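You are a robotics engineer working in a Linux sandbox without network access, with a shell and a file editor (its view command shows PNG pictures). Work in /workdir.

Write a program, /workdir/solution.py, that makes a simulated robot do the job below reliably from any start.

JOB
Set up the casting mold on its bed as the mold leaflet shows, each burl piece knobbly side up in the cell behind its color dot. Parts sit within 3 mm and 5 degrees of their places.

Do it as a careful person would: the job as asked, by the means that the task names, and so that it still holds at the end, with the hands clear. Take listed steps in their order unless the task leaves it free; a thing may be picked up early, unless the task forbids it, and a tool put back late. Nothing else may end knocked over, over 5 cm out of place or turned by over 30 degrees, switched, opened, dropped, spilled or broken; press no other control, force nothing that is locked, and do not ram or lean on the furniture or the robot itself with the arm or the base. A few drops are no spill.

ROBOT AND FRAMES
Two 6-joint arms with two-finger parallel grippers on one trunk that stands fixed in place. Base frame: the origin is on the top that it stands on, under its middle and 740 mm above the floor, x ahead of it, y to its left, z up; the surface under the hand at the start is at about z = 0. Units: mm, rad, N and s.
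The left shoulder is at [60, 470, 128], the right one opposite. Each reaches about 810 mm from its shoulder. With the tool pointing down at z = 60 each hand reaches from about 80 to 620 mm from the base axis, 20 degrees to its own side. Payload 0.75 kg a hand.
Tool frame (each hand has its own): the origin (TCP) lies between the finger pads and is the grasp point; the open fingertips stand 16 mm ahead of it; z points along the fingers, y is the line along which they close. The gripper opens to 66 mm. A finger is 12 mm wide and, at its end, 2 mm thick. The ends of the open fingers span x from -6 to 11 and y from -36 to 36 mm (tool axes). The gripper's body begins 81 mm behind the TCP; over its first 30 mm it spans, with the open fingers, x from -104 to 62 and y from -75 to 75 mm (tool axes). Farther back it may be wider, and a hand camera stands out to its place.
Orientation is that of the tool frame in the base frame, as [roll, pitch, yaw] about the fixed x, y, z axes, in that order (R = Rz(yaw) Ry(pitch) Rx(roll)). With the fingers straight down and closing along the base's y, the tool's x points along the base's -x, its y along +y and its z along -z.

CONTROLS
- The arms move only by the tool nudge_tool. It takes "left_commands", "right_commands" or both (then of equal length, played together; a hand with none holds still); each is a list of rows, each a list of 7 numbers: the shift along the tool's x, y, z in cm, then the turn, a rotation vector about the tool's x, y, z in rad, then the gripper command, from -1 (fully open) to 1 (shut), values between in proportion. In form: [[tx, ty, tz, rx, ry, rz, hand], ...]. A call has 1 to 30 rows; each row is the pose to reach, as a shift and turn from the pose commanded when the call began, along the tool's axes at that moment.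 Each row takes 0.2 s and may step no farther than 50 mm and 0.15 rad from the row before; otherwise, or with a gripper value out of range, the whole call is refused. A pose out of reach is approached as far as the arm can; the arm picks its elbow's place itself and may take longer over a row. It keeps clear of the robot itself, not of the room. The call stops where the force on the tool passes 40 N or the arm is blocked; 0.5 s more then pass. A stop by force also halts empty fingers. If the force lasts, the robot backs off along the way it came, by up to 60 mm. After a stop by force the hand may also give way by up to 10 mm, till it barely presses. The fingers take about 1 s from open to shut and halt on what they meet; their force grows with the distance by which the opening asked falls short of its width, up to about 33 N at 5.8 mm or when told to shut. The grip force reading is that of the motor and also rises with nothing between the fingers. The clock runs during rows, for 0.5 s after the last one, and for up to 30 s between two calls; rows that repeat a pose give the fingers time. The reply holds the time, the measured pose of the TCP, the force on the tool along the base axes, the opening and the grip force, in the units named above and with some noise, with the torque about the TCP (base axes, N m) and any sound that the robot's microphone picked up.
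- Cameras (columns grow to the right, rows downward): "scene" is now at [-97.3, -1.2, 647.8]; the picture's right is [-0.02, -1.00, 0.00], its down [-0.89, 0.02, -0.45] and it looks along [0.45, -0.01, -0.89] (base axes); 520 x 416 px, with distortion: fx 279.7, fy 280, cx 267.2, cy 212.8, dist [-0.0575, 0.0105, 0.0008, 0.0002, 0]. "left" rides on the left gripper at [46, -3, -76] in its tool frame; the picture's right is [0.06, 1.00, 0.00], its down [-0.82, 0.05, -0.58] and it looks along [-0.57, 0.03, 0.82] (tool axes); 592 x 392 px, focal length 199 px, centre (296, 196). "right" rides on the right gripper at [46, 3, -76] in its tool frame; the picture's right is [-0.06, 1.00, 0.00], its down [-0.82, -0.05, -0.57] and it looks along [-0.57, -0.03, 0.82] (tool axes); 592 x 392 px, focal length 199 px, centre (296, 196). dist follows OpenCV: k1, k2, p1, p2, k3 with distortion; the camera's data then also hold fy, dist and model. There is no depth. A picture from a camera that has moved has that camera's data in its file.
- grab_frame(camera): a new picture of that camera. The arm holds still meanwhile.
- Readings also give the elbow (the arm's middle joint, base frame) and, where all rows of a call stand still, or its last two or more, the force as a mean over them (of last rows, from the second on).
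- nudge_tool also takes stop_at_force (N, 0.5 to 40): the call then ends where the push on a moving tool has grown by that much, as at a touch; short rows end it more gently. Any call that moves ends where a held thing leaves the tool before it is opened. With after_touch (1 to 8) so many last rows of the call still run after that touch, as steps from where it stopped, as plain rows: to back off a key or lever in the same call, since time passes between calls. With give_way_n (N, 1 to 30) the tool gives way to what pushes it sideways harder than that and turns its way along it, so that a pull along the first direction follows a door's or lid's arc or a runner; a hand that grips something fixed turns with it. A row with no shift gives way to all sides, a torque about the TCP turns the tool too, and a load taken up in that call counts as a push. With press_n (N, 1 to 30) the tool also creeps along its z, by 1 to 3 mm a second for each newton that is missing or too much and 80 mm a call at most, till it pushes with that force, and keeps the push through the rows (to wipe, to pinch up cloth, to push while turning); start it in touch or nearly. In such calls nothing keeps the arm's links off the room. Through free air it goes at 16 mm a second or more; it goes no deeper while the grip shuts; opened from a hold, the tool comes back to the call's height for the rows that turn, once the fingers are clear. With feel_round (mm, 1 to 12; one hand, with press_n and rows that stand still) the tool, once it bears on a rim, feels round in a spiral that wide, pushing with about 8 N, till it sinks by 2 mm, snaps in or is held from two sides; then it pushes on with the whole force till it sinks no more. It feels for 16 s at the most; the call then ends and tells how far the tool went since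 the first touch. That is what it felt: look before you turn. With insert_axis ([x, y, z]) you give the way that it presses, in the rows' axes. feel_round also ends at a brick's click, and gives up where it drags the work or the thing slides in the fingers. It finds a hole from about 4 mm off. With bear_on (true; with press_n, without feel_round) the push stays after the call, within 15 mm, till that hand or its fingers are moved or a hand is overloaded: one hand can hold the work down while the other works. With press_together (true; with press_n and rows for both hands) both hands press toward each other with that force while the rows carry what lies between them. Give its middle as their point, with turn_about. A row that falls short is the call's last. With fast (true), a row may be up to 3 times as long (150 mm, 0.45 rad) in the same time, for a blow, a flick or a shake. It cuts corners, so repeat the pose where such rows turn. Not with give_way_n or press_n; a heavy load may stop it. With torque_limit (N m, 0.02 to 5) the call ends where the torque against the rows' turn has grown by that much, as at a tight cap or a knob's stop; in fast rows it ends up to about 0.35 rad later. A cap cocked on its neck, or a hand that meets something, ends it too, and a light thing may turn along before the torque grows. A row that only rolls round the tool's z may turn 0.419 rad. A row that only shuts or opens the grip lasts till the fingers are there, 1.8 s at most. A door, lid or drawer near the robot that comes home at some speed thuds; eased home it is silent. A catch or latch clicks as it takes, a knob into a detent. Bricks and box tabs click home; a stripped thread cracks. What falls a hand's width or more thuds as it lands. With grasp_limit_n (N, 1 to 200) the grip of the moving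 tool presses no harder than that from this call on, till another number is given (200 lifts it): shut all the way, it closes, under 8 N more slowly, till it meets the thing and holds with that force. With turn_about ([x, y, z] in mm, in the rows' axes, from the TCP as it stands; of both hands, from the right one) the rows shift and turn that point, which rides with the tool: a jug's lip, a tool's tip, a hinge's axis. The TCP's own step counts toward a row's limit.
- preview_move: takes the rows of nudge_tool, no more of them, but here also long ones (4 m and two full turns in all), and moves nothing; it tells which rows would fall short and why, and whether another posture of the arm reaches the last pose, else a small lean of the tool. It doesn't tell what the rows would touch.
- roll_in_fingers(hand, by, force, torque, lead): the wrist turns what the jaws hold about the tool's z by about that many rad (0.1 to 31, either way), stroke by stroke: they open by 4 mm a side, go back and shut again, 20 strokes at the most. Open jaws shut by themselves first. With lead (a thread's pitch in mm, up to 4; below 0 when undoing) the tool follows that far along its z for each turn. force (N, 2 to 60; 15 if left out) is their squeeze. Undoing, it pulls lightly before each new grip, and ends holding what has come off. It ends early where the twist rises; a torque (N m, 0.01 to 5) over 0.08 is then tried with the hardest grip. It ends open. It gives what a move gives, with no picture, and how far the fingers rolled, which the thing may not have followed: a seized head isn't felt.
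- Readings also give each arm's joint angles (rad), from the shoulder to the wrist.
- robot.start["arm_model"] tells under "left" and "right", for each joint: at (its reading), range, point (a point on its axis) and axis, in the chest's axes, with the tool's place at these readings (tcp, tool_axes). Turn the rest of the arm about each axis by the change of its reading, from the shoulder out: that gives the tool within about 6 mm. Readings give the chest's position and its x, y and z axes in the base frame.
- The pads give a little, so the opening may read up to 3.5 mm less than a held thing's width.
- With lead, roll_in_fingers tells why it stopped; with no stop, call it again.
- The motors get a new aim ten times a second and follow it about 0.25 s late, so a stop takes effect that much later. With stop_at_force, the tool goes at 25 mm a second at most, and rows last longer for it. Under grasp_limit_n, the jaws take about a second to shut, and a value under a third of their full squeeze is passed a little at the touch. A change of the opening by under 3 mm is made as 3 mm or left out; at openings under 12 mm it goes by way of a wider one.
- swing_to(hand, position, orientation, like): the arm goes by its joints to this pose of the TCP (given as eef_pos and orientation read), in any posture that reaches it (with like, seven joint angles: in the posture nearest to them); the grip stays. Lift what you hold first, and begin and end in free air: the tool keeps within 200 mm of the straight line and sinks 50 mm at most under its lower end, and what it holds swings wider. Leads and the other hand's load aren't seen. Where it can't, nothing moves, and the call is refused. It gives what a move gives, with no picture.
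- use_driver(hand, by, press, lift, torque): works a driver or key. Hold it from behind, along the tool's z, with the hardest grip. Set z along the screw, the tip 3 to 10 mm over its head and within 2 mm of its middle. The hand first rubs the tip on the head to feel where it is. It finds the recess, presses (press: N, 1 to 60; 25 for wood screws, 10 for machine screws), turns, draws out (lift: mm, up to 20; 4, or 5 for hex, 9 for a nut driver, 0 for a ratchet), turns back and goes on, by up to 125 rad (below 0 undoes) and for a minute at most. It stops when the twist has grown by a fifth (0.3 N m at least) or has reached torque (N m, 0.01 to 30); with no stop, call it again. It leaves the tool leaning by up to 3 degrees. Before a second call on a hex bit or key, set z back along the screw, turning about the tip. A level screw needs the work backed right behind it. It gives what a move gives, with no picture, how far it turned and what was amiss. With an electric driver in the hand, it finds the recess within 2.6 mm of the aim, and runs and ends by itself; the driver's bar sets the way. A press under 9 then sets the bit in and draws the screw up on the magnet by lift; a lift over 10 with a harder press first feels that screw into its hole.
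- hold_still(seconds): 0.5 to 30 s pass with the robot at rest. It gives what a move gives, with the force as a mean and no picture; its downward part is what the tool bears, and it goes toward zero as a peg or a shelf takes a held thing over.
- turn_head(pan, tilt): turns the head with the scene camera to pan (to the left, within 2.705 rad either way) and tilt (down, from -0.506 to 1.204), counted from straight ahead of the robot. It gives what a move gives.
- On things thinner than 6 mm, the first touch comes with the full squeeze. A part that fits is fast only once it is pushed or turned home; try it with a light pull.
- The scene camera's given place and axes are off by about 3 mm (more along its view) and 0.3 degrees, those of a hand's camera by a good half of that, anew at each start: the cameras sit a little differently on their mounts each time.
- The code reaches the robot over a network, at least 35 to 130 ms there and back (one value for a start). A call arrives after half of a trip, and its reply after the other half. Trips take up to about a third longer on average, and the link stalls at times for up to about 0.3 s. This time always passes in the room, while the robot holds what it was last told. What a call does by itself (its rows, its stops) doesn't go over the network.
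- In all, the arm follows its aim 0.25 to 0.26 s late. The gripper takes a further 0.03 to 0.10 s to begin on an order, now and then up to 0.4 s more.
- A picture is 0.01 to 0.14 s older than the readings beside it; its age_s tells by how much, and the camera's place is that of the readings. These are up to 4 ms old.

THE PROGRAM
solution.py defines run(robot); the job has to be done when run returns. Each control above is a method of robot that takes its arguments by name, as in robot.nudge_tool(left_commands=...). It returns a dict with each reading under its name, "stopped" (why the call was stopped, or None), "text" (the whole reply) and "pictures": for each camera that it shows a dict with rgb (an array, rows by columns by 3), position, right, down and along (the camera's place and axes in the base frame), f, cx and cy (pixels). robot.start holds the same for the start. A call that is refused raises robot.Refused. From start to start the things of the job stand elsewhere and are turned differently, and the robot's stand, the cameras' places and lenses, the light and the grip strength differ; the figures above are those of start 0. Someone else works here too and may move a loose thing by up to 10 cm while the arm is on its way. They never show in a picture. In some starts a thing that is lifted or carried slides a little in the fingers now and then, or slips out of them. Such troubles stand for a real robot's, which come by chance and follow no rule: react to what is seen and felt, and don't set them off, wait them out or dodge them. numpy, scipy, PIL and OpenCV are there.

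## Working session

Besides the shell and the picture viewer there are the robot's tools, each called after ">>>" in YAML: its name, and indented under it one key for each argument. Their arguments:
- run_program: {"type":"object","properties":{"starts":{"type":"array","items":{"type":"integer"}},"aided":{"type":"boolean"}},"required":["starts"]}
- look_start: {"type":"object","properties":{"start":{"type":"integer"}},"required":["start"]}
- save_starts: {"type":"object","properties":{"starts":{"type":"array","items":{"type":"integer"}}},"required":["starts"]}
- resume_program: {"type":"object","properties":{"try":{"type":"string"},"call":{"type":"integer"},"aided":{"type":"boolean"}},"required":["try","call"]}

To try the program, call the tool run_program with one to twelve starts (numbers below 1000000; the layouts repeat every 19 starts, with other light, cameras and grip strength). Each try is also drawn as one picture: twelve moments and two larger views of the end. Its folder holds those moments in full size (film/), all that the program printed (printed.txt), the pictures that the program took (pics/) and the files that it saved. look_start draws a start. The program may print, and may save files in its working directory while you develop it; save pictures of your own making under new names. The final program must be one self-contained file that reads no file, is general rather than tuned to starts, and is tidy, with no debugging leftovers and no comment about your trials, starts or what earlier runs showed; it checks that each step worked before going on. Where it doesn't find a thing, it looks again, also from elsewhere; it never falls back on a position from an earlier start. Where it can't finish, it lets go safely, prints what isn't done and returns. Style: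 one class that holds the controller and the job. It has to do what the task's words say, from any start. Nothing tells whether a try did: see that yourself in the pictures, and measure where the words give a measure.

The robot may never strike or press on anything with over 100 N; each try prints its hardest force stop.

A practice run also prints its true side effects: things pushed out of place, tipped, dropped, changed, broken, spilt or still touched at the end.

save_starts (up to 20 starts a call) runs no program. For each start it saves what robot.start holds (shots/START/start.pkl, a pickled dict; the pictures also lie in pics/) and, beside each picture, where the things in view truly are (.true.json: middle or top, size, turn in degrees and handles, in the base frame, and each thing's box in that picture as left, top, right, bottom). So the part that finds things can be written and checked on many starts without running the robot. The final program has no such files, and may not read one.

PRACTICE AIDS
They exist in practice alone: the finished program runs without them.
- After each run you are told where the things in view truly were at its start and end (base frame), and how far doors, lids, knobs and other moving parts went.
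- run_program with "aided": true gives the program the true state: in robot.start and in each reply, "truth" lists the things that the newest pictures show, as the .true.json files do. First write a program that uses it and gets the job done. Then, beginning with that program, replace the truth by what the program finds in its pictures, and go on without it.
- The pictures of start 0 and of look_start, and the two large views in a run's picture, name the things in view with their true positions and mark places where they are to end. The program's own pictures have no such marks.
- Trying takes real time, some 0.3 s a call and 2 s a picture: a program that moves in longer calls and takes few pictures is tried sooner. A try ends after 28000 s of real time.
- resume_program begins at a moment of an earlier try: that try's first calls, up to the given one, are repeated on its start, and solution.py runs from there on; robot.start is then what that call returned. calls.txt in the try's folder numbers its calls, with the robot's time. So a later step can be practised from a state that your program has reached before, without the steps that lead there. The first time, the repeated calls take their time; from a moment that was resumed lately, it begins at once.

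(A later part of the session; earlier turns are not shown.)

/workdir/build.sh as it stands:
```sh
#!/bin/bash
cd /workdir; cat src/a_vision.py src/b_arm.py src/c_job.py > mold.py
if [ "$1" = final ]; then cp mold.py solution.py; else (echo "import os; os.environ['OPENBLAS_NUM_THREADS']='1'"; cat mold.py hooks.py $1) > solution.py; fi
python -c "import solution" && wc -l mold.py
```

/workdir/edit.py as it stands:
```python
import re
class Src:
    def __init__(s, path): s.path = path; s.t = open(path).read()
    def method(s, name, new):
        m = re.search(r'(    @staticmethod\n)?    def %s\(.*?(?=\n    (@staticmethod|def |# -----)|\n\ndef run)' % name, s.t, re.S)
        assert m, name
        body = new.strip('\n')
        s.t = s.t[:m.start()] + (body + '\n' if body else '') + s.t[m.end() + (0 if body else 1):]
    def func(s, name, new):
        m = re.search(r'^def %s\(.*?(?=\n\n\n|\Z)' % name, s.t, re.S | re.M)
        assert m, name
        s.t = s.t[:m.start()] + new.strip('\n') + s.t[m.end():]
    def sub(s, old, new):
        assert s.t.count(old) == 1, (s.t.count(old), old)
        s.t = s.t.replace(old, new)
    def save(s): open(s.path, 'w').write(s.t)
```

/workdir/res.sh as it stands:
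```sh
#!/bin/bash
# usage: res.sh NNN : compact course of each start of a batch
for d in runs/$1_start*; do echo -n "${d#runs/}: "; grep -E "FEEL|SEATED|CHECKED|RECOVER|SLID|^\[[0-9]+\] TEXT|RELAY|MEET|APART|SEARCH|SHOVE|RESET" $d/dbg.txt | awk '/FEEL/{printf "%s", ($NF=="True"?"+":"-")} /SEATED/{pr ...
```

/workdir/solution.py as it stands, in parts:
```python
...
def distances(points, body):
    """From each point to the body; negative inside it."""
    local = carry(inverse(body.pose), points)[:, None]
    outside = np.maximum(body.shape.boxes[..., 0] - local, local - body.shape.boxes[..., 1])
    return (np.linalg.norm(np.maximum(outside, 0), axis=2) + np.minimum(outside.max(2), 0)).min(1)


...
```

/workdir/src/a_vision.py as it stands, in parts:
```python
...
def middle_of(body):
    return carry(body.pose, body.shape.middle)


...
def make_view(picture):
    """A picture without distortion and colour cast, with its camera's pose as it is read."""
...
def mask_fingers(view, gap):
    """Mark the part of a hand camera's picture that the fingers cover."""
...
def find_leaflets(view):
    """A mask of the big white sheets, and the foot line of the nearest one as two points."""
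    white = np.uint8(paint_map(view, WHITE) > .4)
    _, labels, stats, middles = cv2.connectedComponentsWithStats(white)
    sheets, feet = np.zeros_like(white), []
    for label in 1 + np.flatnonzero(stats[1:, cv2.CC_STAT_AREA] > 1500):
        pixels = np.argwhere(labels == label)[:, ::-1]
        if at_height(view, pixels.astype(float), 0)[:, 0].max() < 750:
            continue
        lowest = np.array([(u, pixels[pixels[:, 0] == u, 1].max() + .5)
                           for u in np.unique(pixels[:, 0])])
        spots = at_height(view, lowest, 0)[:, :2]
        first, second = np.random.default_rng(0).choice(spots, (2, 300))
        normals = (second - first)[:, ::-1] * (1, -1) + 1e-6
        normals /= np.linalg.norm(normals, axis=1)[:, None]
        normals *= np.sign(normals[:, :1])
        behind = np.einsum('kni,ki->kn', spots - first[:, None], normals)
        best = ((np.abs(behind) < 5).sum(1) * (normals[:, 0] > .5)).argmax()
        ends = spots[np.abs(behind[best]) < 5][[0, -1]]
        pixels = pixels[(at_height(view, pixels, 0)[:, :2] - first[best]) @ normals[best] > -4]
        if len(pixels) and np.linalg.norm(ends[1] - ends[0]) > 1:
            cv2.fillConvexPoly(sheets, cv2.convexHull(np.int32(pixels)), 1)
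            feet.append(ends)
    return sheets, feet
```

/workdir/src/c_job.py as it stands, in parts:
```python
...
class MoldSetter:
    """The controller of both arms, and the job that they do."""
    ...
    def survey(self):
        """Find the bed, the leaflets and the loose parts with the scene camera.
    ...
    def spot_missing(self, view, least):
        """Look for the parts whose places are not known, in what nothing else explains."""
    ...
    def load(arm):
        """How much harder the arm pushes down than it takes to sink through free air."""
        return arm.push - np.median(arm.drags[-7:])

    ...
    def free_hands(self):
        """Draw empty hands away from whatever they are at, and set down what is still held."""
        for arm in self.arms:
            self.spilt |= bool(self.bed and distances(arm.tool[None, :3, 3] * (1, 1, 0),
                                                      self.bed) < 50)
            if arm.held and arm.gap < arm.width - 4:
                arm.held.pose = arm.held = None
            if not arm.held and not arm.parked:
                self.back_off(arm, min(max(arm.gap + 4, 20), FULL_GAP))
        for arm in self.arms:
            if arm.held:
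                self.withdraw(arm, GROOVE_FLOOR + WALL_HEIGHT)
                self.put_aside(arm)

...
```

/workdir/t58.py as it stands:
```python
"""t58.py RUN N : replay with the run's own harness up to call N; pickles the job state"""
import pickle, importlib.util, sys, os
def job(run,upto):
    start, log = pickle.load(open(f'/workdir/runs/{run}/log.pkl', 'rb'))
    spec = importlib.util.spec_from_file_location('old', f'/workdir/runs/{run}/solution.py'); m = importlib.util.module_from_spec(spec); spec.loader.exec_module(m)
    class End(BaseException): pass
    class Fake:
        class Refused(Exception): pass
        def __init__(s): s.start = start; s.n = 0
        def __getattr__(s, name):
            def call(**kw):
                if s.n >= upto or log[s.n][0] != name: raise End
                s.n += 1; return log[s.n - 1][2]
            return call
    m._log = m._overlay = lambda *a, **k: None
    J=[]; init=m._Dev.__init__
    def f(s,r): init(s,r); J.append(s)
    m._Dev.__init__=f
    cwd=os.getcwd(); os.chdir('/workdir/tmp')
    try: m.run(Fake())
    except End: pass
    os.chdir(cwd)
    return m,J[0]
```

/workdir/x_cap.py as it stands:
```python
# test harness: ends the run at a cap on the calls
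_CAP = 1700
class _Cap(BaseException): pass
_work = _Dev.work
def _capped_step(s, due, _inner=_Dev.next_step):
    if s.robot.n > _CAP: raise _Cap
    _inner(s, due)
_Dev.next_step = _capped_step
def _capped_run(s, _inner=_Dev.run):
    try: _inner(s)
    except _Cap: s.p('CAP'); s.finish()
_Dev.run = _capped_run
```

```bash
cd /workdir; cat > e72.py <<'EOF'
from edit import Src
s=Src('src/c_job.py')
s.sub('''            self.spilt |= bool(self.bed and distances(arm.tool[None, :3, 3] * (1, 1, 0),
                                                      self.bed) < 50)
''','''            if self.bed and distances([arm.tool[:3, 3] * (1, 1, 0)], self.bed)[0] < 50:
                self.spilt = True
''')
s.save()
s=Src('src/a_vision.py')
s.sub("_, labels, stats, middles = cv2","_, labels, stats, _ = cv2")
s.save()
EOF
python e72.py; ./build.sh; cp keep/../runs/045_start13/solution.py tmp/old45.py; cat > t62.py <<'EOF'
"""search views of run 045 with the new leaflet mask"""
import t58, pickle, numpy as np, mold as N, cv2, time
for run,upto in (('045_start13',232),('045_start2',72)):
    m,j=t58.job(run,upto)
    start, log = pickle.load(open(f'runs/{run}/log.pkl','rb'))
    pic=[r for n,kw,r in log[:upto] if n=='grab_frame' and kw['camera']=='scene'][-1]
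    class R:
        def turn_head(s,**k): pass
        def grab_frame(s,**k): return pic
    r=R(); r.start=start; k=N.MoldSetter(r); k.park=lambda a:None; t=time.time(); k.survey()
    print(run,'%.1fs'%(time.time()-t),[None if p.pose is None else N.middle_of(p).round().tolist() for p in k.parts[:6]],k.leaflets)
    for i,(n,kw,rr) in enumerate(log):
        if upto<i<upto+45 and n=='grab_frame' and kw['camera']!='scene':
            v=N.make_view(rr['pictures'][kw['camera']]); N.mask_fingers(v,66)
            k.parts[5].pose=None if run.endswith('13') else k.parts[5].pose
            keep=[p.pose for p in k.parts]
            k.parts.append(N.Record(shape=N.DIVIDER,pose=None,guesses=[],eye=None,seat=None))
            t=time.time(); k.spot_missing(v,.55); print(' ',i,kw['camera'],'%.1fs'%(time.time()-t),[N.middle_of(p).round().tolist() for p,q in zip(k.parts,keep+[None]) if q is None and p.pose is not None])
            k.parts.pop()
            for p,q in zip(k.parts,keep): p.pose=q
EOF
timeout 500 python t62.py 2>&1 | grep -v "^Trouble\|^cpu" | cut -c1-300
```

```text
1907 mold.py
045_start13 6.8s [[295.0, 51.0, 37.0], [213.0, 50.0, 37.0], [90.0, -122.0, 25.0], [103.0, -165.0, 25.0], [129.0, -239.0, 4.0], None] [array([[ 459.03,  262.04],
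       [ 462.2 , -159.94]])]
  234 left 2.2s [[223.0, 100.0, 34.0], [224.0, 13.0, 34.0]]
  237 left 3.5s [[223.0, 5.0, 34.0]]
  243 right 3.8s []
  249 left 3.8s [[308.0, 27.0, 34.0], [224.0, 98.0, 34.0]]
  253 right 3.3s [[237.0, 1.0, 34.0]]
  257 left 1.2s [[309.0, 80.0, 34.0], [226.0, 97.0, 34.0]]
  261 right 4.1s []
  264 right 4.2s [[103.0, -168.0, 25.0]]
  266 right 4.2s [[327.0, -46.0, 19.0], [106.0, -168.0, 20.0]]
045_start2 5.1s [[143.0, 267.0, 23.0], [173.0, 102.0, 6.0], [249.0, -148.0, 24.0], [240.0, -191.0, 24.0], [223.0, -278.0, 24.0], [231.0, -235.0, 24.0]] [array([[ 734.75, 1026.42],
       [ 605.52,  775.34]]), array([[ 488.05,  274.13],
       [ 506.27, -145.13]])]
  78 right 1.3s []
  84 left 0.5s []
  88 right 0.5s [[245.0, -196.0, 25.0]]
  92 left 0.1s []
  96 right 0.5s [[227.0, -286.0, 24.0]]
  101 left 0.9s [[203.0, 289.0, 19.0]]
  105 left 0.5s [[170.0, 274.0, 20.0]]
```

```bash
cd /workdir; ./build.sh x_cap.py; cp -r src keep/src_046
```

```text
1907 mold.py
```

>>> run_program:
  starts: [100,101,102,103,104,105,106,107,108,109,110,111]

```text
start 100: the program ran to its end; ended at 1649 s after 1030 calls; force stops 0; side effects: none; picture: runs/046_start100/film.png
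truly, at the start (base frame, mm): slotted side wall middle [221.0, 323.0, 23.0], turned -88.0 degrees; red clamp yoke middle [312.0, 347.0, 20.0], turned 136.0 degrees; slotted side wall middle [157.0, 208.0, 23.0], turned 90.0 degrees; red clamp yoke middle [283.0, 174.0, 20.0], turned 103.0 degrees; white mold divider middle [145.0, -169.0, 25.0], turned -111.0 degrees; white mold divider middle [130.0, -211.0, 25.0], turned -111.0 degrees; white mold divider middle [114.0, -252.0, 25.0], turned -111.0 degrees; white mold divider middle [99.0, -293.0, 25.0], turned -111.0 degrees; blue burl piece middle [300.0, -275.0, 17.0], turned -68.0 degrees; orange burl piece middle [220.0, -328.0, 17.0], turned 159.0 degrees; purple burl piece middle [278.0, -178.0, 17.0], turned -73.0 degrees; mold leaflet middle [532.0, 5.0, 133.0], turned -81.0 degrees; divider holder middle [122.0, -231.0, 8.0], turned -111.0 degrees
truly, at the end (base frame, mm): slotted side wall middle [301.0, 0.0, 31.0], turned 90.0 degrees; red clamp yoke middle [261.0, 73.0, 47.0], turned -91.0 degrees; slotted side wall middle [219.0, 0.0, 31.0], turned -90.0 degrees; red clamp yoke middle [259.0, -74.0, 47.0], turned 90.0 degrees; white mold divider middle [260.0, -57.0, 34.0], turned 90.0 degrees; white mold divider middle [260.0, -19.0, 34.0], turned -90.0 degrees; white mold divider middle [260.0, 19.0, 34.0], turned -90.0 degrees; white mold divider middle [260.0, 57.0, 34.0], turned -90.0 degrees; blue burl piece middle [260.0, 39.0, 31.0], turned -90.0 degrees; orange burl piece middle [260.0, 1.0, 31.0], turned 89.0 degrees; purple burl piece middle [259.0, -37.0, 31.0], turned -91.0 degrees; white oil strainer middle [253.0, 490.0, 21.0], turned -90.0 degrees; red exhaust valve middle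 [253.0, 535.0, 17.0], turned -90.0 degrees; short green vane middle [253.0, 580.0, 20.0], turned 0.0 degrees; pump parts board middle [225.0, 595.0, 12.0], turned -90.0 degrees; small steel washer middle [195.0, 615.0, 21.0], turned -90.0 degrees
Trouble: the burl is not as it was seen
The mold is set up.
cpu 43 calls 1030

start 101: the program ran to its end; ended at 1363 s after 864 calls; force stops 0; side effects: none; picture: runs/046_start101/film.png
truly, at the start (base frame, mm): slotted side wall middle [204.0, 266.0, 23.0], turned -125.0 degrees; red clamp yoke middle [127.0, 93.0, 20.0], turned 66.0 degrees; slotted side wall middle [368.0, 120.0, 23.0], turned -45.0 degrees; red clamp yoke middle [354.0, 381.0, 20.0], turned 131.0 degrees; white mold divider middle [115.0, -188.0, 25.0], turned -56.0 degrees; white mold divider middle [139.0, -225.0, 25.0], turned -56.0 degrees; white mold divider middle [163.0, -262.0, 25.0], turned -56.0 degrees; white mold divider middle [188.0, -298.0, 25.0], turned -56.0 degrees; blue burl piece middle [302.0, -227.0, 17.0], turned -147.0 degrees; orange burl piece middle [229.0, -430.0, 17.0], turned 156.0 degrees; purple burl piece middle [393.0, -88.0, 17.0], turned -58.0 degrees; mold leaflet middle [561.0, 62.0, 133.0], turned -89.0 degrees; divider holder middle [151.0, -243.0, 8.0], turned -56.0 degrees; white oil strainer middle [253.0, 490.0, 21.0], turned -90.0 degrees
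truly, at the end (base frame, mm): slotted side wall middle [219.0, 1.0, 31.0], turned -90.0 degrees; red clamp yoke middle [259.0, -73.0, 47.0], turned -90.0 degrees; slotted side wall middle [301.0, 0.0, 31.0], turned 90.0 degrees; red clamp yoke middle [260.0, 73.0, 47.0], turned 90.0 degrees; white mold divider middle [260.0, -57.0, 34.0], turned -91.0 degrees; white mold divider middle [260.0, -19.0, 34.0], turned -90.0 degrees; white mold divider middle [260.0, 19.0, 34.0], turned 90.0 degrees; white mold divider middle [260.0, 57.0, 34.0], turned 90.0 degrees; blue burl piece middle [260.0, 37.0, 31.0], turned -90.0 degrees; orange burl piece middle [260.0, 0.0, 31.0], turned 91.0 degrees; purple burl piece middle [260.0, -38.0, 31.0], turned -91.0 degrees; white oil strainer middle [253.0, 490.0, 21.0], turned -90.0 degrees; red exhaust valve middle [253.0, 535.0, 17.0], turned -90.0 degrees; small steel washer middle [195.0, 555.0, 21.0], turned -90.0 degrees; short green vane middle [253.0, 580.0, 20.0], turned 0.0 degrees; pump parts board middle [225.0, 595.0, 12.0], turned -90.0 degrees
The mold is set up.
cpu 42 calls 864

start 102: the program ran to its end; ended at 1675 s after 1062 calls; force stops 0; side effects: none; picture: runs/046_start102/film.png
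truly, at the start (base frame, mm): slotted side wall middle [195.0, -41.0, 23.0], turned 81.0 degrees; red clamp yoke middle [447.0, 259.0, 20.0], turned -104.0 degrees; slotted side wall middle [159.0, 201.0, 23.0], turned 126.0 degrees; red clamp yoke middle [426.0, 129.0, 20.0], turned 148.0 degrees; white mold divider middle [280.0, -262.0, 25.0], turned -118.0 degrees; white mold divider middle [259.0, -301.0, 25.0], turned -118.0 degrees; white mold divider middle [239.0, -340.0, 25.0], turned -118.0 degrees; white mold divider middle [218.0, -379.0, 25.0], turned -118.0 degrees; blue burl piece middle [435.0, -265.0, 17.0], turned 99.0 degrees; orange burl piece middle [457.0, -333.0, 17.0], turned 102.0 degrees; purple burl piece middle [428.0, -209.0, 17.0], turned -65.0 degrees; divider holder middle [249.0, -321.0, 8.0], turned -118.0 degrees; mold leaflet middle [592.0, -31.0, 133.0], turned -90.0 degrees
truly, at the end (base frame, mm): slotted side wall middle [269.0, -51.0, 31.0], turned -90.0 degrees; red clamp yoke middle [310.0, 23.0, 47.0], turned -90.0 degrees; slotted side wall middle [351.0, -50.0, 31.0], turned 90.0 degrees; red clamp yoke middle [309.0, -123.0, 47.0], turned -89.0 degrees; white mold divider middle [309.0, -107.0, 34.0], turned 90.0 degrees; white mold divider middle [309.0, -69.0, 34.0], turned -90.0 degrees; white mold divider middle [309.0, -31.0, 34.0], turned 90.0 degrees; white mold divider middle [309.0, 7.0, 34.0], turned 90.0 degrees; blue burl piece middle [310.0, -13.0, 31.0], turned 91.0 degrees; orange burl piece middle [309.0, -49.0, 31.0], turned -90.0 degrees; purple burl piece middle [308.0, -89.0, 31.0], turned 91.0 degrees; small steel washer middle [245.0, 565.0, 21.0], turned -90.0 degrees; red exhaust valve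 middle [303.0, 485.0, 17.0], turned -90.0 degrees; short green vane middle [303.0, 530.0, 20.0], turned 0.0 degrees; white oil strainer middle [303.0, 440.0, 21.0], turned -90.0 degrees; pump parts board middle [275.0, 545.0, 12.0], turned -90.0 degrees
Trouble: the right arm stopped: stopped in row 8 (right hand): the held thing left the tool; the commanded pose is now the measured one
Trouble: the burl is not as it was seen
The mold is set up.
cpu 61 calls 1062

start 103: the program ran to its end; ended at 1588 s after 974 calls; force stops 0; side effects: none; picture: runs/046_start103/film.png
truly, at the start (base frame, mm): slotted side wall middle [184.0, 54.0, 23.0], turned 77.0 degrees; red clamp yoke middle [491.0, 306.0, 20.0], turned 163.0 degrees; slotted side wall middle [201.0, 290.0, 23.0], turned -88.0 degrees; red clamp yoke middle [378.0, 263.0, 20.0], turned 92.0 degrees; white mold divider middle [191.0, -227.0, 25.0], turned -101.0 degrees; white mold divider middle [183.0, -270.0, 25.0], turned -101.0 degrees; white mold divider middle [174.0, -313.0, 25.0], turned -101.0 degrees; white mold divider middle [166.0, -356.0, 25.0], turned -101.0 degrees; blue burl piece middle [297.0, -304.0, 17.0], turned -53.0 degrees; orange burl piece middle [319.0, -374.0, 17.0], turned -71.0 degrees; purple burl piece middle [388.0, -226.0, 17.0], turned -71.0 degrees; flat middle plate middle [414.0, 475.0, 15.0], turned -90.0 degrees; white oil strainer middle [303.0, 440.0, 21.0], turned -90.0 degrees; plate rest middle [410.0, 475.0, 6.0], turned -90.0 degrees; red exhaust valve middle [303.0, 485.0, 17.0], turned -90.0 degrees; short green vane middle [303.0, 530.0, 20.0], turned 0.0 degrees
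truly, at the end (base frame, mm): slotted side wall middle [351.0, -50.0, 31.0], turned 90.0 degrees; red clamp yoke middle [311.0, -123.0, 47.0], turned 91.0 degrees; slotted side wall middle [269.0, -51.0, 31.0], turned -90.0 degrees; red clamp yoke middle [310.0, 23.0, 47.0], turned -90.0 degrees; white mold divider middle [310.0, -107.0, 34.0], turned 90.0 degrees; white mold divider middle [310.0, -69.0, 34.0], turned 90.0 degrees; white mold divider middle [310.0, -31.0, 34.0], turned 90.0 degrees; white mold divider middle [310.0, 7.0, 34.0], turned 90.0 degrees; blue burl piece middle [310.0, -12.0, 31.0], turned 93.0 degrees; orange burl piece middle [310.0, -51.0, 31.0], turned -90.0 degrees; purple burl piece middle [310.0, -87.0, 31.0], turned -92.0 degrees; small steel washer middle [245.0, 505.0, 21.0], turned -90.0 degrees; small steel washer middle [245.0, 565.0, 21.0], turned -90.0 degrees; red exhaust valve middle [303.0, 485.0, 17.0], turned -90.0 degrees; short green vane middle [303.0, 530.0, 20.0], turned 0.0 degrees; white oil strainer middle [303.0, 440.0, 21.0], turned -90.0 degrees
The mold is set up.
cpu 47 calls 974

start 104: the program ran to its end; ended at 1850 s after 1169 calls; force stops 0; side effects: none; picture: runs/046_start104/film.png
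truly, at the start (base frame, mm): slotted side wall middle [132.0, 93.0, 23.0], turned 6.0 degrees; red clamp yoke middle [450.0, 175.0, 20.0], turned -168.0 degrees; slotted side wall middle [328.0, 287.0, 23.0], turned -134.0 degrees; red clamp yoke middle [438.0, -10.0, 20.0], turned 32.0 degrees; white mold divider middle [153.0, -60.0, 25.0], turned -66.0 degrees; white mold divider middle [171.0, -100.0, 25.0], turned -66.0 degrees; white mold divider middle [189.0, -140.0, 25.0], turned -66.0 degrees; white mold divider middle [207.0, -180.0, 25.0], turned -66.0 degrees; blue burl piece middle [316.0, -139.0, 17.0], turned -89.0 degrees; orange burl piece middle [504.0, -229.0, 17.0], turned 141.0 degrees; purple burl piece middle [429.0, -109.0, 17.0], turned 76.0 degrees; divider holder middle [180.0, -120.0, 8.0], turned -66.0 degrees; mold leaflet middle [599.0, 79.0, 133.0], turned -88.0 degrees
truly, at the end (base frame, mm): slotted side wall middle [351.0, 51.0, 31.0], turned 90.0 degrees; red clamp yoke middle [310.0, 124.0, 47.0], turned -90.0 degrees; slotted side wall middle [269.0, 51.0, 31.0], turned -90.0 degrees; red clamp yoke middle [309.0, -23.0, 47.0], turned 90.0 degrees; white mold divider middle [309.0, 107.0, 34.0], turned 90.0 degrees; white mold divider middle [309.0, 69.0, 34.0], turned 90.0 degrees; white mold divider middle [309.0, 31.0, 34.0], turned 90.0 degrees; white mold divider middle [309.0, -6.0, 34.0], turned 90.0 degrees; blue burl piece middle [309.0, 89.0, 31.0], turned -90.0 degrees; orange burl piece middle [310.0, 51.0, 31.0], turned 88.0 degrees; purple burl piece middle [310.0, 11.0, 31.0], turned 91.0 degrees; white oil strainer middle [303.0, 540.0, 21.0], turned -90.0 degrees; small steel washer middle [245.0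, 605.0, 21.0], turned -90.0 degrees; red exhaust valve middle [303.0, 585.0, 17.0], turned -90.0 degrees; short green vane middle [303.0, 630.0, 20.0], turned 0.0 degrees; small steel washer middle [245.0, 665.0, 21.0], turned -90.0 degrees
Trouble: the left arm stopped: stopped in row 7 (left hand): the held thing left the tool; the commanded pose is now the measured one
Trouble: the burl is not as it was seen
Trouble: the left arm stopped: stopped in row 1 (left hand): the held thing left the tool; the commanded pose is now the measured one
Trouble: the right arm stopped: stopped in row 6 (right hand): the held thing left the tool; the commanded pose is now the measured one
The mold is set up.
cpu 68 calls 1169

start 105: the program ran to its end; ended at 1420 s after 870 calls; force stops 0; side effects: none; picture: runs/046_start105/film.png
truly, at the start (base frame, mm): slotted side wall middle [138.0, 87.0, 23.0], turned -74.0 degrees; red clamp yoke middle [327.0, 167.0, 20.0], turned 52.0 degrees; slotted side wall middle [220.0, 199.0, 23.0], turned 101.0 degrees; red clamp yoke middle [192.0, -91.0, 20.0], turned -41.0 degrees; white mold divider middle [258.0, -237.0, 25.0], turned -127.0 degrees; white mold divider middle [231.0, -272.0, 25.0], turned -127.0 degrees; white mold divider middle [205.0, -307.0, 25.0], turned -127.0 degrees; white mold divider middle [178.0, -342.0, 25.0], turned -127.0 degrees; blue burl piece middle [346.0, -251.0, 17.0], turned -73.0 degrees; orange burl piece middle [526.0, -284.0, 17.0], turned 115.0 degrees; purple burl piece middle [420.0, -183.0, 17.0], turned -136.0 degrees; flat middle plate middle [414.0, 475.0, 15.0], turned -90.0 degrees; white oil strainer middle [303.0, 440.0, 21.0], turned -90.0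 degrees; plate rest middle [410.0, 475.0, 6.0], turned -90.0 degrees; red exhaust valve middle [303.0, 485.0, 17.0], turned -90.0 degrees; short green vane middle [303.0, 530.0, 20.0], turned 0.0 degrees
truly, at the end (base frame, mm): slotted side wall middle [351.0, -51.0, 31.0], turned 90.0 degrees; red clamp yoke middle [310.0, 22.0, 47.0], turned 90.0 degrees; slotted side wall middle [269.0, -51.0, 31.0], turned -90.0 degrees; red clamp yoke middle [311.0, -124.0, 47.0], turned 90.0 degrees; white mold divider middle [310.0, -70.0, 34.0], turned -90.0 degrees; white mold divider middle [310.0, -108.0, 34.0], turned -90.0 degrees; white mold divider middle [310.0, -32.0, 34.0], turned 90.0 degrees; white mold divider middle [310.0, 6.0, 34.0], turned 90.0 degrees; blue burl piece middle [309.0, -14.0, 31.0], turned -90.0 degrees; orange burl piece middle [310.0, -51.0, 31.0], turned -91.0 degrees; purple burl piece middle [310.0, -87.0, 31.0], turned -90.0 degrees; small steel washer middle [245.0, 505.0, 21.0], turned -90.0 degrees; red exhaust valve middle [303.0, 485.0, 17.0], turned -90.0 degrees; small steel washer middle [245.0, 565.0, 21.0], turned -90.0 degrees; short green vane middle [303.0, 530.0, 20.0], turned 0.0 degrees; white oil strainer middle [303.0, 440.0, 21.0], turned -90.0 degrees
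The mold is set up.
cpu 39 calls 870

start 106: the program ran to its end; ended at 1467 s after 921 calls; force stops 0; side effects: none; picture: runs/046_start106/film.png
truly, at the start (base frame, mm): slotted side wall middle [401.0, 259.0, 23.0], turned 36.0 degrees; red clamp yoke middle [376.0, -17.0, 20.0], turned 168.0 degrees; slotted side wall middle [153.0, 67.0, 23.0], turned -158.0 degrees; red clamp yoke middle [247.0, 175.0, 20.0], turned 92.0 degrees; white mold divider middle [132.0, -213.0, 25.0], turned -79.0 degrees; white mold divider middle [140.0, -256.0, 25.0], turned -79.0 degrees; white mold divider middle [149.0, -299.0, 25.0], turned -79.0 degrees; white mold divider middle [157.0, -342.0, 25.0], turned -79.0 degrees; blue burl piece middle [240.0, -320.0, 17.0], turned -92.0 degrees; orange burl piece middle [262.0, -418.0, 17.0], turned 144.0 degrees; purple burl piece middle [326.0, -249.0, 17.0], turned -77.0 degrees; mold leaflet middle [532.0, -130.0, 133.0], turned -85.0 degrees; divider holder middle [144.0, -277.0, 8.0], turned -79.0 degrees; white oil strainer middle [253.0, 390.0, 21.0], turned -90.0 degrees
truly, at the end (base frame, mm): slotted side wall middle [219.0, -99.0, 31.0], turned -90.0 degrees; red clamp yoke middle [261.0, -172.0, 47.0], turned 90.0 degrees; slotted side wall middle [301.0, -99.0, 31.0], turned 90.0 degrees; red clamp yoke middle [259.0, -26.0, 47.0], turned 90.0 degrees; white mold divider middle [260.0, -80.0, 34.0], turned 90.0 degrees; white mold divider middle [260.0, -118.0, 34.0], turned -90.0 degrees; white mold divider middle [260.0, -156.0, 34.0], turned 90.0 degrees; white mold divider middle [260.0, -42.0, 34.0], turned 90.0 degrees; blue burl piece middle [259.0, -61.0,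 31.0], turned -90.0 degrees; orange burl piece middle [261.0, -100.0, 31.0], turned 90.0 degrees; purple burl piece middle [259.0, -137.0, 31.0], turned -92.0 degrees; short green vane middle [253.0, 480.0, 20.0], turned 0.0 degrees; short green vane middle [253.0, 520.0, 20.0], turned 0.0 degrees; small steel washer middle [195.0, 515.0, 21.0], turned -90.0 degrees; tall brown vane middle [253.0, 560.0, 25.0], turned 0.0 degrees; small steel washer middle [195.0, 455.0, 21.0], turned -90.0 degrees
The mold is set up.
cpu 38 calls 921

start 107: the program ran to its end; ended at 1459 s after 867 calls; force stops 0; side effects: none; picture: runs/046_start107/film.png
truly, at the start (base frame, mm): slotted side wall middle [205.0, 103.0, 23.0], turned 2.0 degrees; red clamp yoke middle [442.0, 207.0, 20.0], turned -94.0 degrees; slotted side wall middle [246.0, 270.0, 23.0], turned 114.0 degrees; red clamp yoke middle [252.0, 153.0, 20.0], turned -89.0 degrees; white mold divider middle [147.0, -148.0, 25.0], turned -53.0 degrees; white mold divider middle [173.0, -183.0, 25.0], turned -53.0 degrees; white mold divider middle [200.0, -218.0, 25.0], turned -53.0 degrees; white mold divider middle [226.0, -253.0, 25.0], turned -53.0 degrees; blue burl piece middle [347.0, -321.0, 17.0], turned -73.0 degrees; orange burl piece middle [458.0, -408.0, 17.0], turned 52.0 degrees; purple burl piece middle [392.0, -188.0, 17.0], turned -87.0 degrees; mold leaflet middle [576.0, -66.0, 133.0], turned -79.0 degrees; divider holder middle [187.0, -200.0, 8.0], turned -53.0 degrees; white oil strainer middle [303.0, 440.0, 21.0], turned -90.0 degrees
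truly, at the end (base frame, mm): slotted side wall middle [351.0, -50.0, 31.0], turned 90.0 degrees; red clamp yoke middle [311.0, -124.0, 47.0], turned -90.0 degrees; slotted side wall middle [269.0, -50.0, 31.0], turned -90.0 degrees; red clamp yoke middle [310.0, 22.0, 47.0], turned 90.0 degrees; white mold divider middle [310.0, 7.0, 34.0], turned 90.0 degrees; white mold divider middle [310.0, -31.0, 34.0], turned -90.0 degrees; white mold divider middle [310.0, -107.0, 34.0], turned -90.0 degrees; white mold divider middle [310.0, -69.0, 34.0], turned 90.0 degrees; blue burl piece middle [310.0, -13.0, 31.0], turned -92.0 degrees; orange burl piece middle [311.0, -50.0, 31.0], turned -90.0 degrees; purple burl piece middle [309.0, -88.0, 31.0], turned 88.0 degrees; small steel washer middle [245.0, 505.0, 21.0], turned -90.0 degrees; small steel washer middle [245.0, 565.0, 21.0], turned -90.0 degrees; red exhaust valve middle [303.0, 485.0, 17.0], turned -90.0 degrees; short green vane middle [303.0, 530.0, 20.0], turned 0.0 degrees; white oil strainer middle [303.0, 440.0, 21.0], turned -90.0 degrees
The mold is set up.
cpu 44 calls 867

start 108: the program ran to its end; ended at 1579 s after 954 calls; force stops 0; side effects: none; picture: runs/046_start108/film.png
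truly, at the start (base frame, mm): slotted side wall middle [76.0, 167.0, 23.0], turned 113.0 degrees; red clamp yoke middle [486.0, 335.0, 20.0], turned -47.0 degrees; slotted side wall middle [287.0, 224.0, 23.0], turned -23.0 degrees; red clamp yoke middle [387.0, 104.0, 20.0], turned -18.0 degrees; white mold divider middle [92.0, -122.0, 25.0], turned -73.0 degrees; white mold divider middle [105.0, -164.0, 25.0], turned -73.0 degrees; white mold divider middle [118.0, -206.0, 25.0], turned -73.0 degrees; white mold divider middle [131.0, -248.0, 25.0], turned -73.0 degrees; blue burl piece middle [388.0, -176.0, 17.0], turned 152.0 degrees; orange burl piece middle [229.0, -305.0, 17.0], turned -21.0 degrees; purple burl piece middle [246.0, -152.0, 17.0], turned -97.0 degrees; mold leaflet middle [555.0, 48.0, 133.0], turned -89.0 degrees; divider holder middle [111.0, -185.0, 8.0], turned -73.0 degrees
truly, at the end (base frame, mm): slotted side wall middle [219.0, 50.0, 31.0], turned -90.0 degrees; red clamp yoke middle [260.0, -23.0, 47.0], turned 90.0 degrees; slotted side wall middle [301.0, 51.0, 31.0], turned 90.0 degrees; red clamp yoke middle [259.0, 123.0, 47.0], turned 90.0 degrees; white mold divider middle [260.0, 31.0, 34.0], turned 90.0 degrees; white mold divider middle [260.0, -7.0, 34.0], turned 90.0 degrees; white mold divider middle [260.0, 69.0, 34.0], turned 90.0 degrees; white mold divider middle [260.0, 107.0, 34.0], turned 90.0 degrees; blue burl piece middle [259.0, 86.0, 31.0], turned 91.0 degrees; orange burl piece middle [261.0, 50.0, 31.0], turned -87.0 degrees; purple burl piece middle [260.0, 11.0, 31.0], turned 91.0 degrees; white oil strainer middle [253.0, 540.0, 21.0], turned -90.0 degrees; red exhaust valve middle [253.0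, 585.0, 17.0], turned -90.0 degrees; short green vane middle [253.0, 630.0, 20.0], turned 0.0 degrees; flat middle plate middle [364.0, 575.0, 15.0], turned -90.0 degrees; pump parts board middle [225.0, 645.0, 12.0], turned -90.0 degrees
Trouble: the burl is not as it was seen
The mold is set up.
cpu 48 calls 954

start 109: the program ran to its end; ended at 1348 s after 843 calls; force stops 0; side effects: none; picture: runs/046_start109/film.png
truly, at the start (base frame, mm): slotted side wall middle [110.0, 29.0, 23.0], turned 104.0 degrees; red clamp yoke middle [261.0, 238.0, 20.0], turned -74.0 degrees; slotted side wall middle [420.0, 277.0, 23.0], turned -14.0 degrees; red clamp yoke middle [58.0, 201.0, 20.0], turned 2.0 degrees; white mold divider middle [183.0, -236.0, 25.0], turned -73.0 degrees; white mold divider middle [196.0, -278.0, 25.0], turned -73.0 degrees; white mold divider middle [209.0, -320.0, 25.0], turned -73.0 degrees; white mold divider middle [222.0, -362.0, 25.0], turned -73.0 degrees; blue burl piece middle [327.0, -248.0, 17.0], turned 92.0 degrees; orange burl piece middle [309.0, -348.0, 17.0], turned -54.0 degrees; purple burl piece middle [303.0, -192.0, 17.0], turned 94.0 degrees; divider holder middle [203.0, -299.0, 8.0], turned -73.0 degrees; mold leaflet middle [508.0, -134.0, 133.0], turned -80.0 degrees
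truly, at the end (base frame, mm): slotted side wall middle [301.0, -49.0, 31.0], turned 90.0 degrees; red clamp yoke middle [261.0, 23.0, 47.0], turned -90.0 degrees; slotted side wall middle [219.0, -49.0, 31.0], turned -90.0 degrees; red clamp yoke middle [260.0, -122.0, 47.0], turned -90.0 degrees; white mold divider middle [261.0, -69.0, 34.0], turned -90.0 degrees; white mold divider middle [261.0, -107.0, 34.0], turned -90.0 degrees; white mold divider middle [261.0, -31.0, 34.0], turned 90.0 degrees; white mold divider middle [261.0, 7.0, 34.0], turned 90.0 degrees; blue burl piece middle [261.0, -12.0, 31.0], turned 88.0 degrees; orange burl piece middle [259.0, -51.0, 31.0], turned -90.0 degrees; purple burl piece middle [259.0, -87.0, 31.0], turned 92.0 degrees; red exhaust valve middle [253.0, 485.0, 17.0], turned -90.0 degrees; white oil strainer middle [253.0, 440.0, 21.0], turned -90.0 degrees; short green vane middle [253.0, 530.0, 20.0], turned 0.0 degrees; short green vane middle [253.0, 570.0, 20.0], turned 0.0 degrees; pump parts board middle [225.0, 545.0, 12.0], turned -90.0 degrees
The mold is set up.
cpu 36 calls 843

start 110: the program ran to its end; ended at 1452 s after 922 calls; force stops 0; side effects: none; picture: runs/046_start110/film.png
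truly, at the start (base frame, mm): slotted side wall middle [258.0, 325.0, 23.0], turned 23.0 degrees; red clamp yoke middle [513.0, 320.0, 20.0], turned -105.0 degrees; slotted side wall middle [169.0, 32.0, 23.0], turned 119.0 degrees; red clamp yoke middle [410.0, 153.0, 20.0], turned 39.0 degrees; white mold divider middle [206.0, -104.0, 25.0], turned -96.0 degrees; white mold divider middle [202.0, -148.0, 25.0], turned -96.0 degrees; white mold divider middle [197.0, -192.0, 25.0], turned -96.0 degrees; white mold divider middle [192.0, -235.0, 25.0], turned -96.0 degrees; blue burl piece middle [301.0, -228.0, 17.0], turned -60.0 degrees; orange burl piece middle [285.0, -327.0, 17.0], turned -62.0 degrees; purple burl piece middle [414.0, -110.0, 17.0], turned -131.0 degrees; divider holder middle [199.0, -170.0, 8.0], turned -96.0 degrees; mold leaflet middle [584.0, -59.0, 133.0], turned -84.0 degrees
truly, at the end (base frame, mm): slotted side wall middle [351.0, 50.0, 31.0], turned 90.0 degrees; red clamp yoke middle [311.0, 123.0, 47.0], turned -90.0 degrees; slotted side wall middle [269.0, 50.0, 31.0], turned -90.0 degrees; red clamp yoke middle [311.0, -24.0, 47.0], turned 90.0 degrees; white mold divider middle [310.0, 69.0, 34.0], turned -90.0 degrees; white mold divider middle [310.0, 107.0, 34.0], turned -90.0 degrees; white mold divider middle [310.0, -7.0, 34.0], turned 90.0 degrees; white mold divider middle [310.0, 31.0, 34.0], turned 90.0 degrees; blue burl piece middle [310.0, 89.0, 31.0], turned 91.0 degrees; orange burl piece middle [308.0, 49.0, 31.0], turned -91.0 degrees; purple burl piece middle [311.0, 11.0, 31.0], turned -91.0 degrees; white oil strainer middle [303.0, 540.0, 21.0], turned -90.0 degrees; small steel washer middle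 [245.0, 605.0, 21.0], turned -90.0 degrees; red exhaust valve middle [303.0, 585.0, 17.0], turned -90.0 degrees; short green vane middle [303.0, 630.0, 20.0], turned 0.0 degrees; small steel washer middle [245.0, 665.0, 21.0], turned -90.0 degrees
The mold is set up.
cpu 45 calls 922

start 111: the program ran to its end; ended at 1744 s after 1105 calls; force stops 0; side effects: none; picture: runs/046_start111/film.png
truly, at the start (base frame, mm): slotted side wall middle [294.0, 269.0, 23.0], turned -109.0 degrees; red clamp yoke middle [516.0, 322.0, 20.0], turned -50.0 degrees; slotted side wall middle [133.0, 171.0, 23.0], turned -93.0 degrees; red clamp yoke middle [389.0, 263.0, 20.0], turned 137.0 degrees; white mold divider middle [260.0, -137.0, 25.0], turned -109.0 degrees; white mold divider middle [246.0, -178.0, 25.0], turned -109.0 degrees; white mold divider middle [231.0, -220.0, 25.0], turned -109.0 degrees; white mold divider middle [216.0, -261.0, 25.0], turned -109.0 degrees; blue burl piece middle [350.0, -190.0, 17.0], turned -83.0 degrees; orange burl piece middle [350.0, -281.0, 17.0], turned -63.0 degrees; purple burl piece middle [347.0, -109.0, 17.0], turned -95.0 degrees; divider holder middle [238.0, -199.0, 8.0], turned -109.0 degrees; mold leaflet middle [580.0, 23.0, 133.0], turned -93.0 degrees
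truly, at the end (base frame, mm): slotted side wall middle [351.0, 51.0, 31.0], turned 90.0 degrees; red clamp yoke middle [310.0, -22.0, 47.0], turned 90.0 degrees; slotted side wall middle [269.0, 51.0, 31.0], turned -90.0 degrees; red clamp yoke middle [310.0, 123.0, 47.0], turned 90.0 degrees; white mold divider middle [310.0, -6.0, 34.0], turned 90.0 degrees; white mold divider middle [310.0, 70.0, 34.0], turned -90.0 degrees; white mold divider middle [309.0, 108.0, 34.0], turned 90.0 degrees; white mold divider middle [310.0, 32.0, 34.0], turned 90.0 degrees; blue burl piece middle [310.0, 88.0, 31.0], turned 91.0 degrees; orange burl piece middle [310.0, 50.0, 31.0], turned -89.0 degrees; purple burl piece middle [310.0, 11.0, 31.0], turned -90.0 degrees; white oil strainer middle [303.0, 540.0, 21.0], turned -90.0 degrees; small steel washer middle [245.0, 605.0, 21.0], turned -90.0 degrees; red exhaust valve middle [303.0, 585.0, 17.0], turned -90.0 degrees; short green vane middle [303.0, 630.0, 20.0], turned 0.0 degrees; small steel washer middle [245.0, 665.0, 21.0], turned -90.0 degrees
Trouble: the right yoke is not in its seat
Trouble: the fingers missed the yoke
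Trouble: the fingers missed the yoke
The mold is set up.
cpu 58 calls 1105
```

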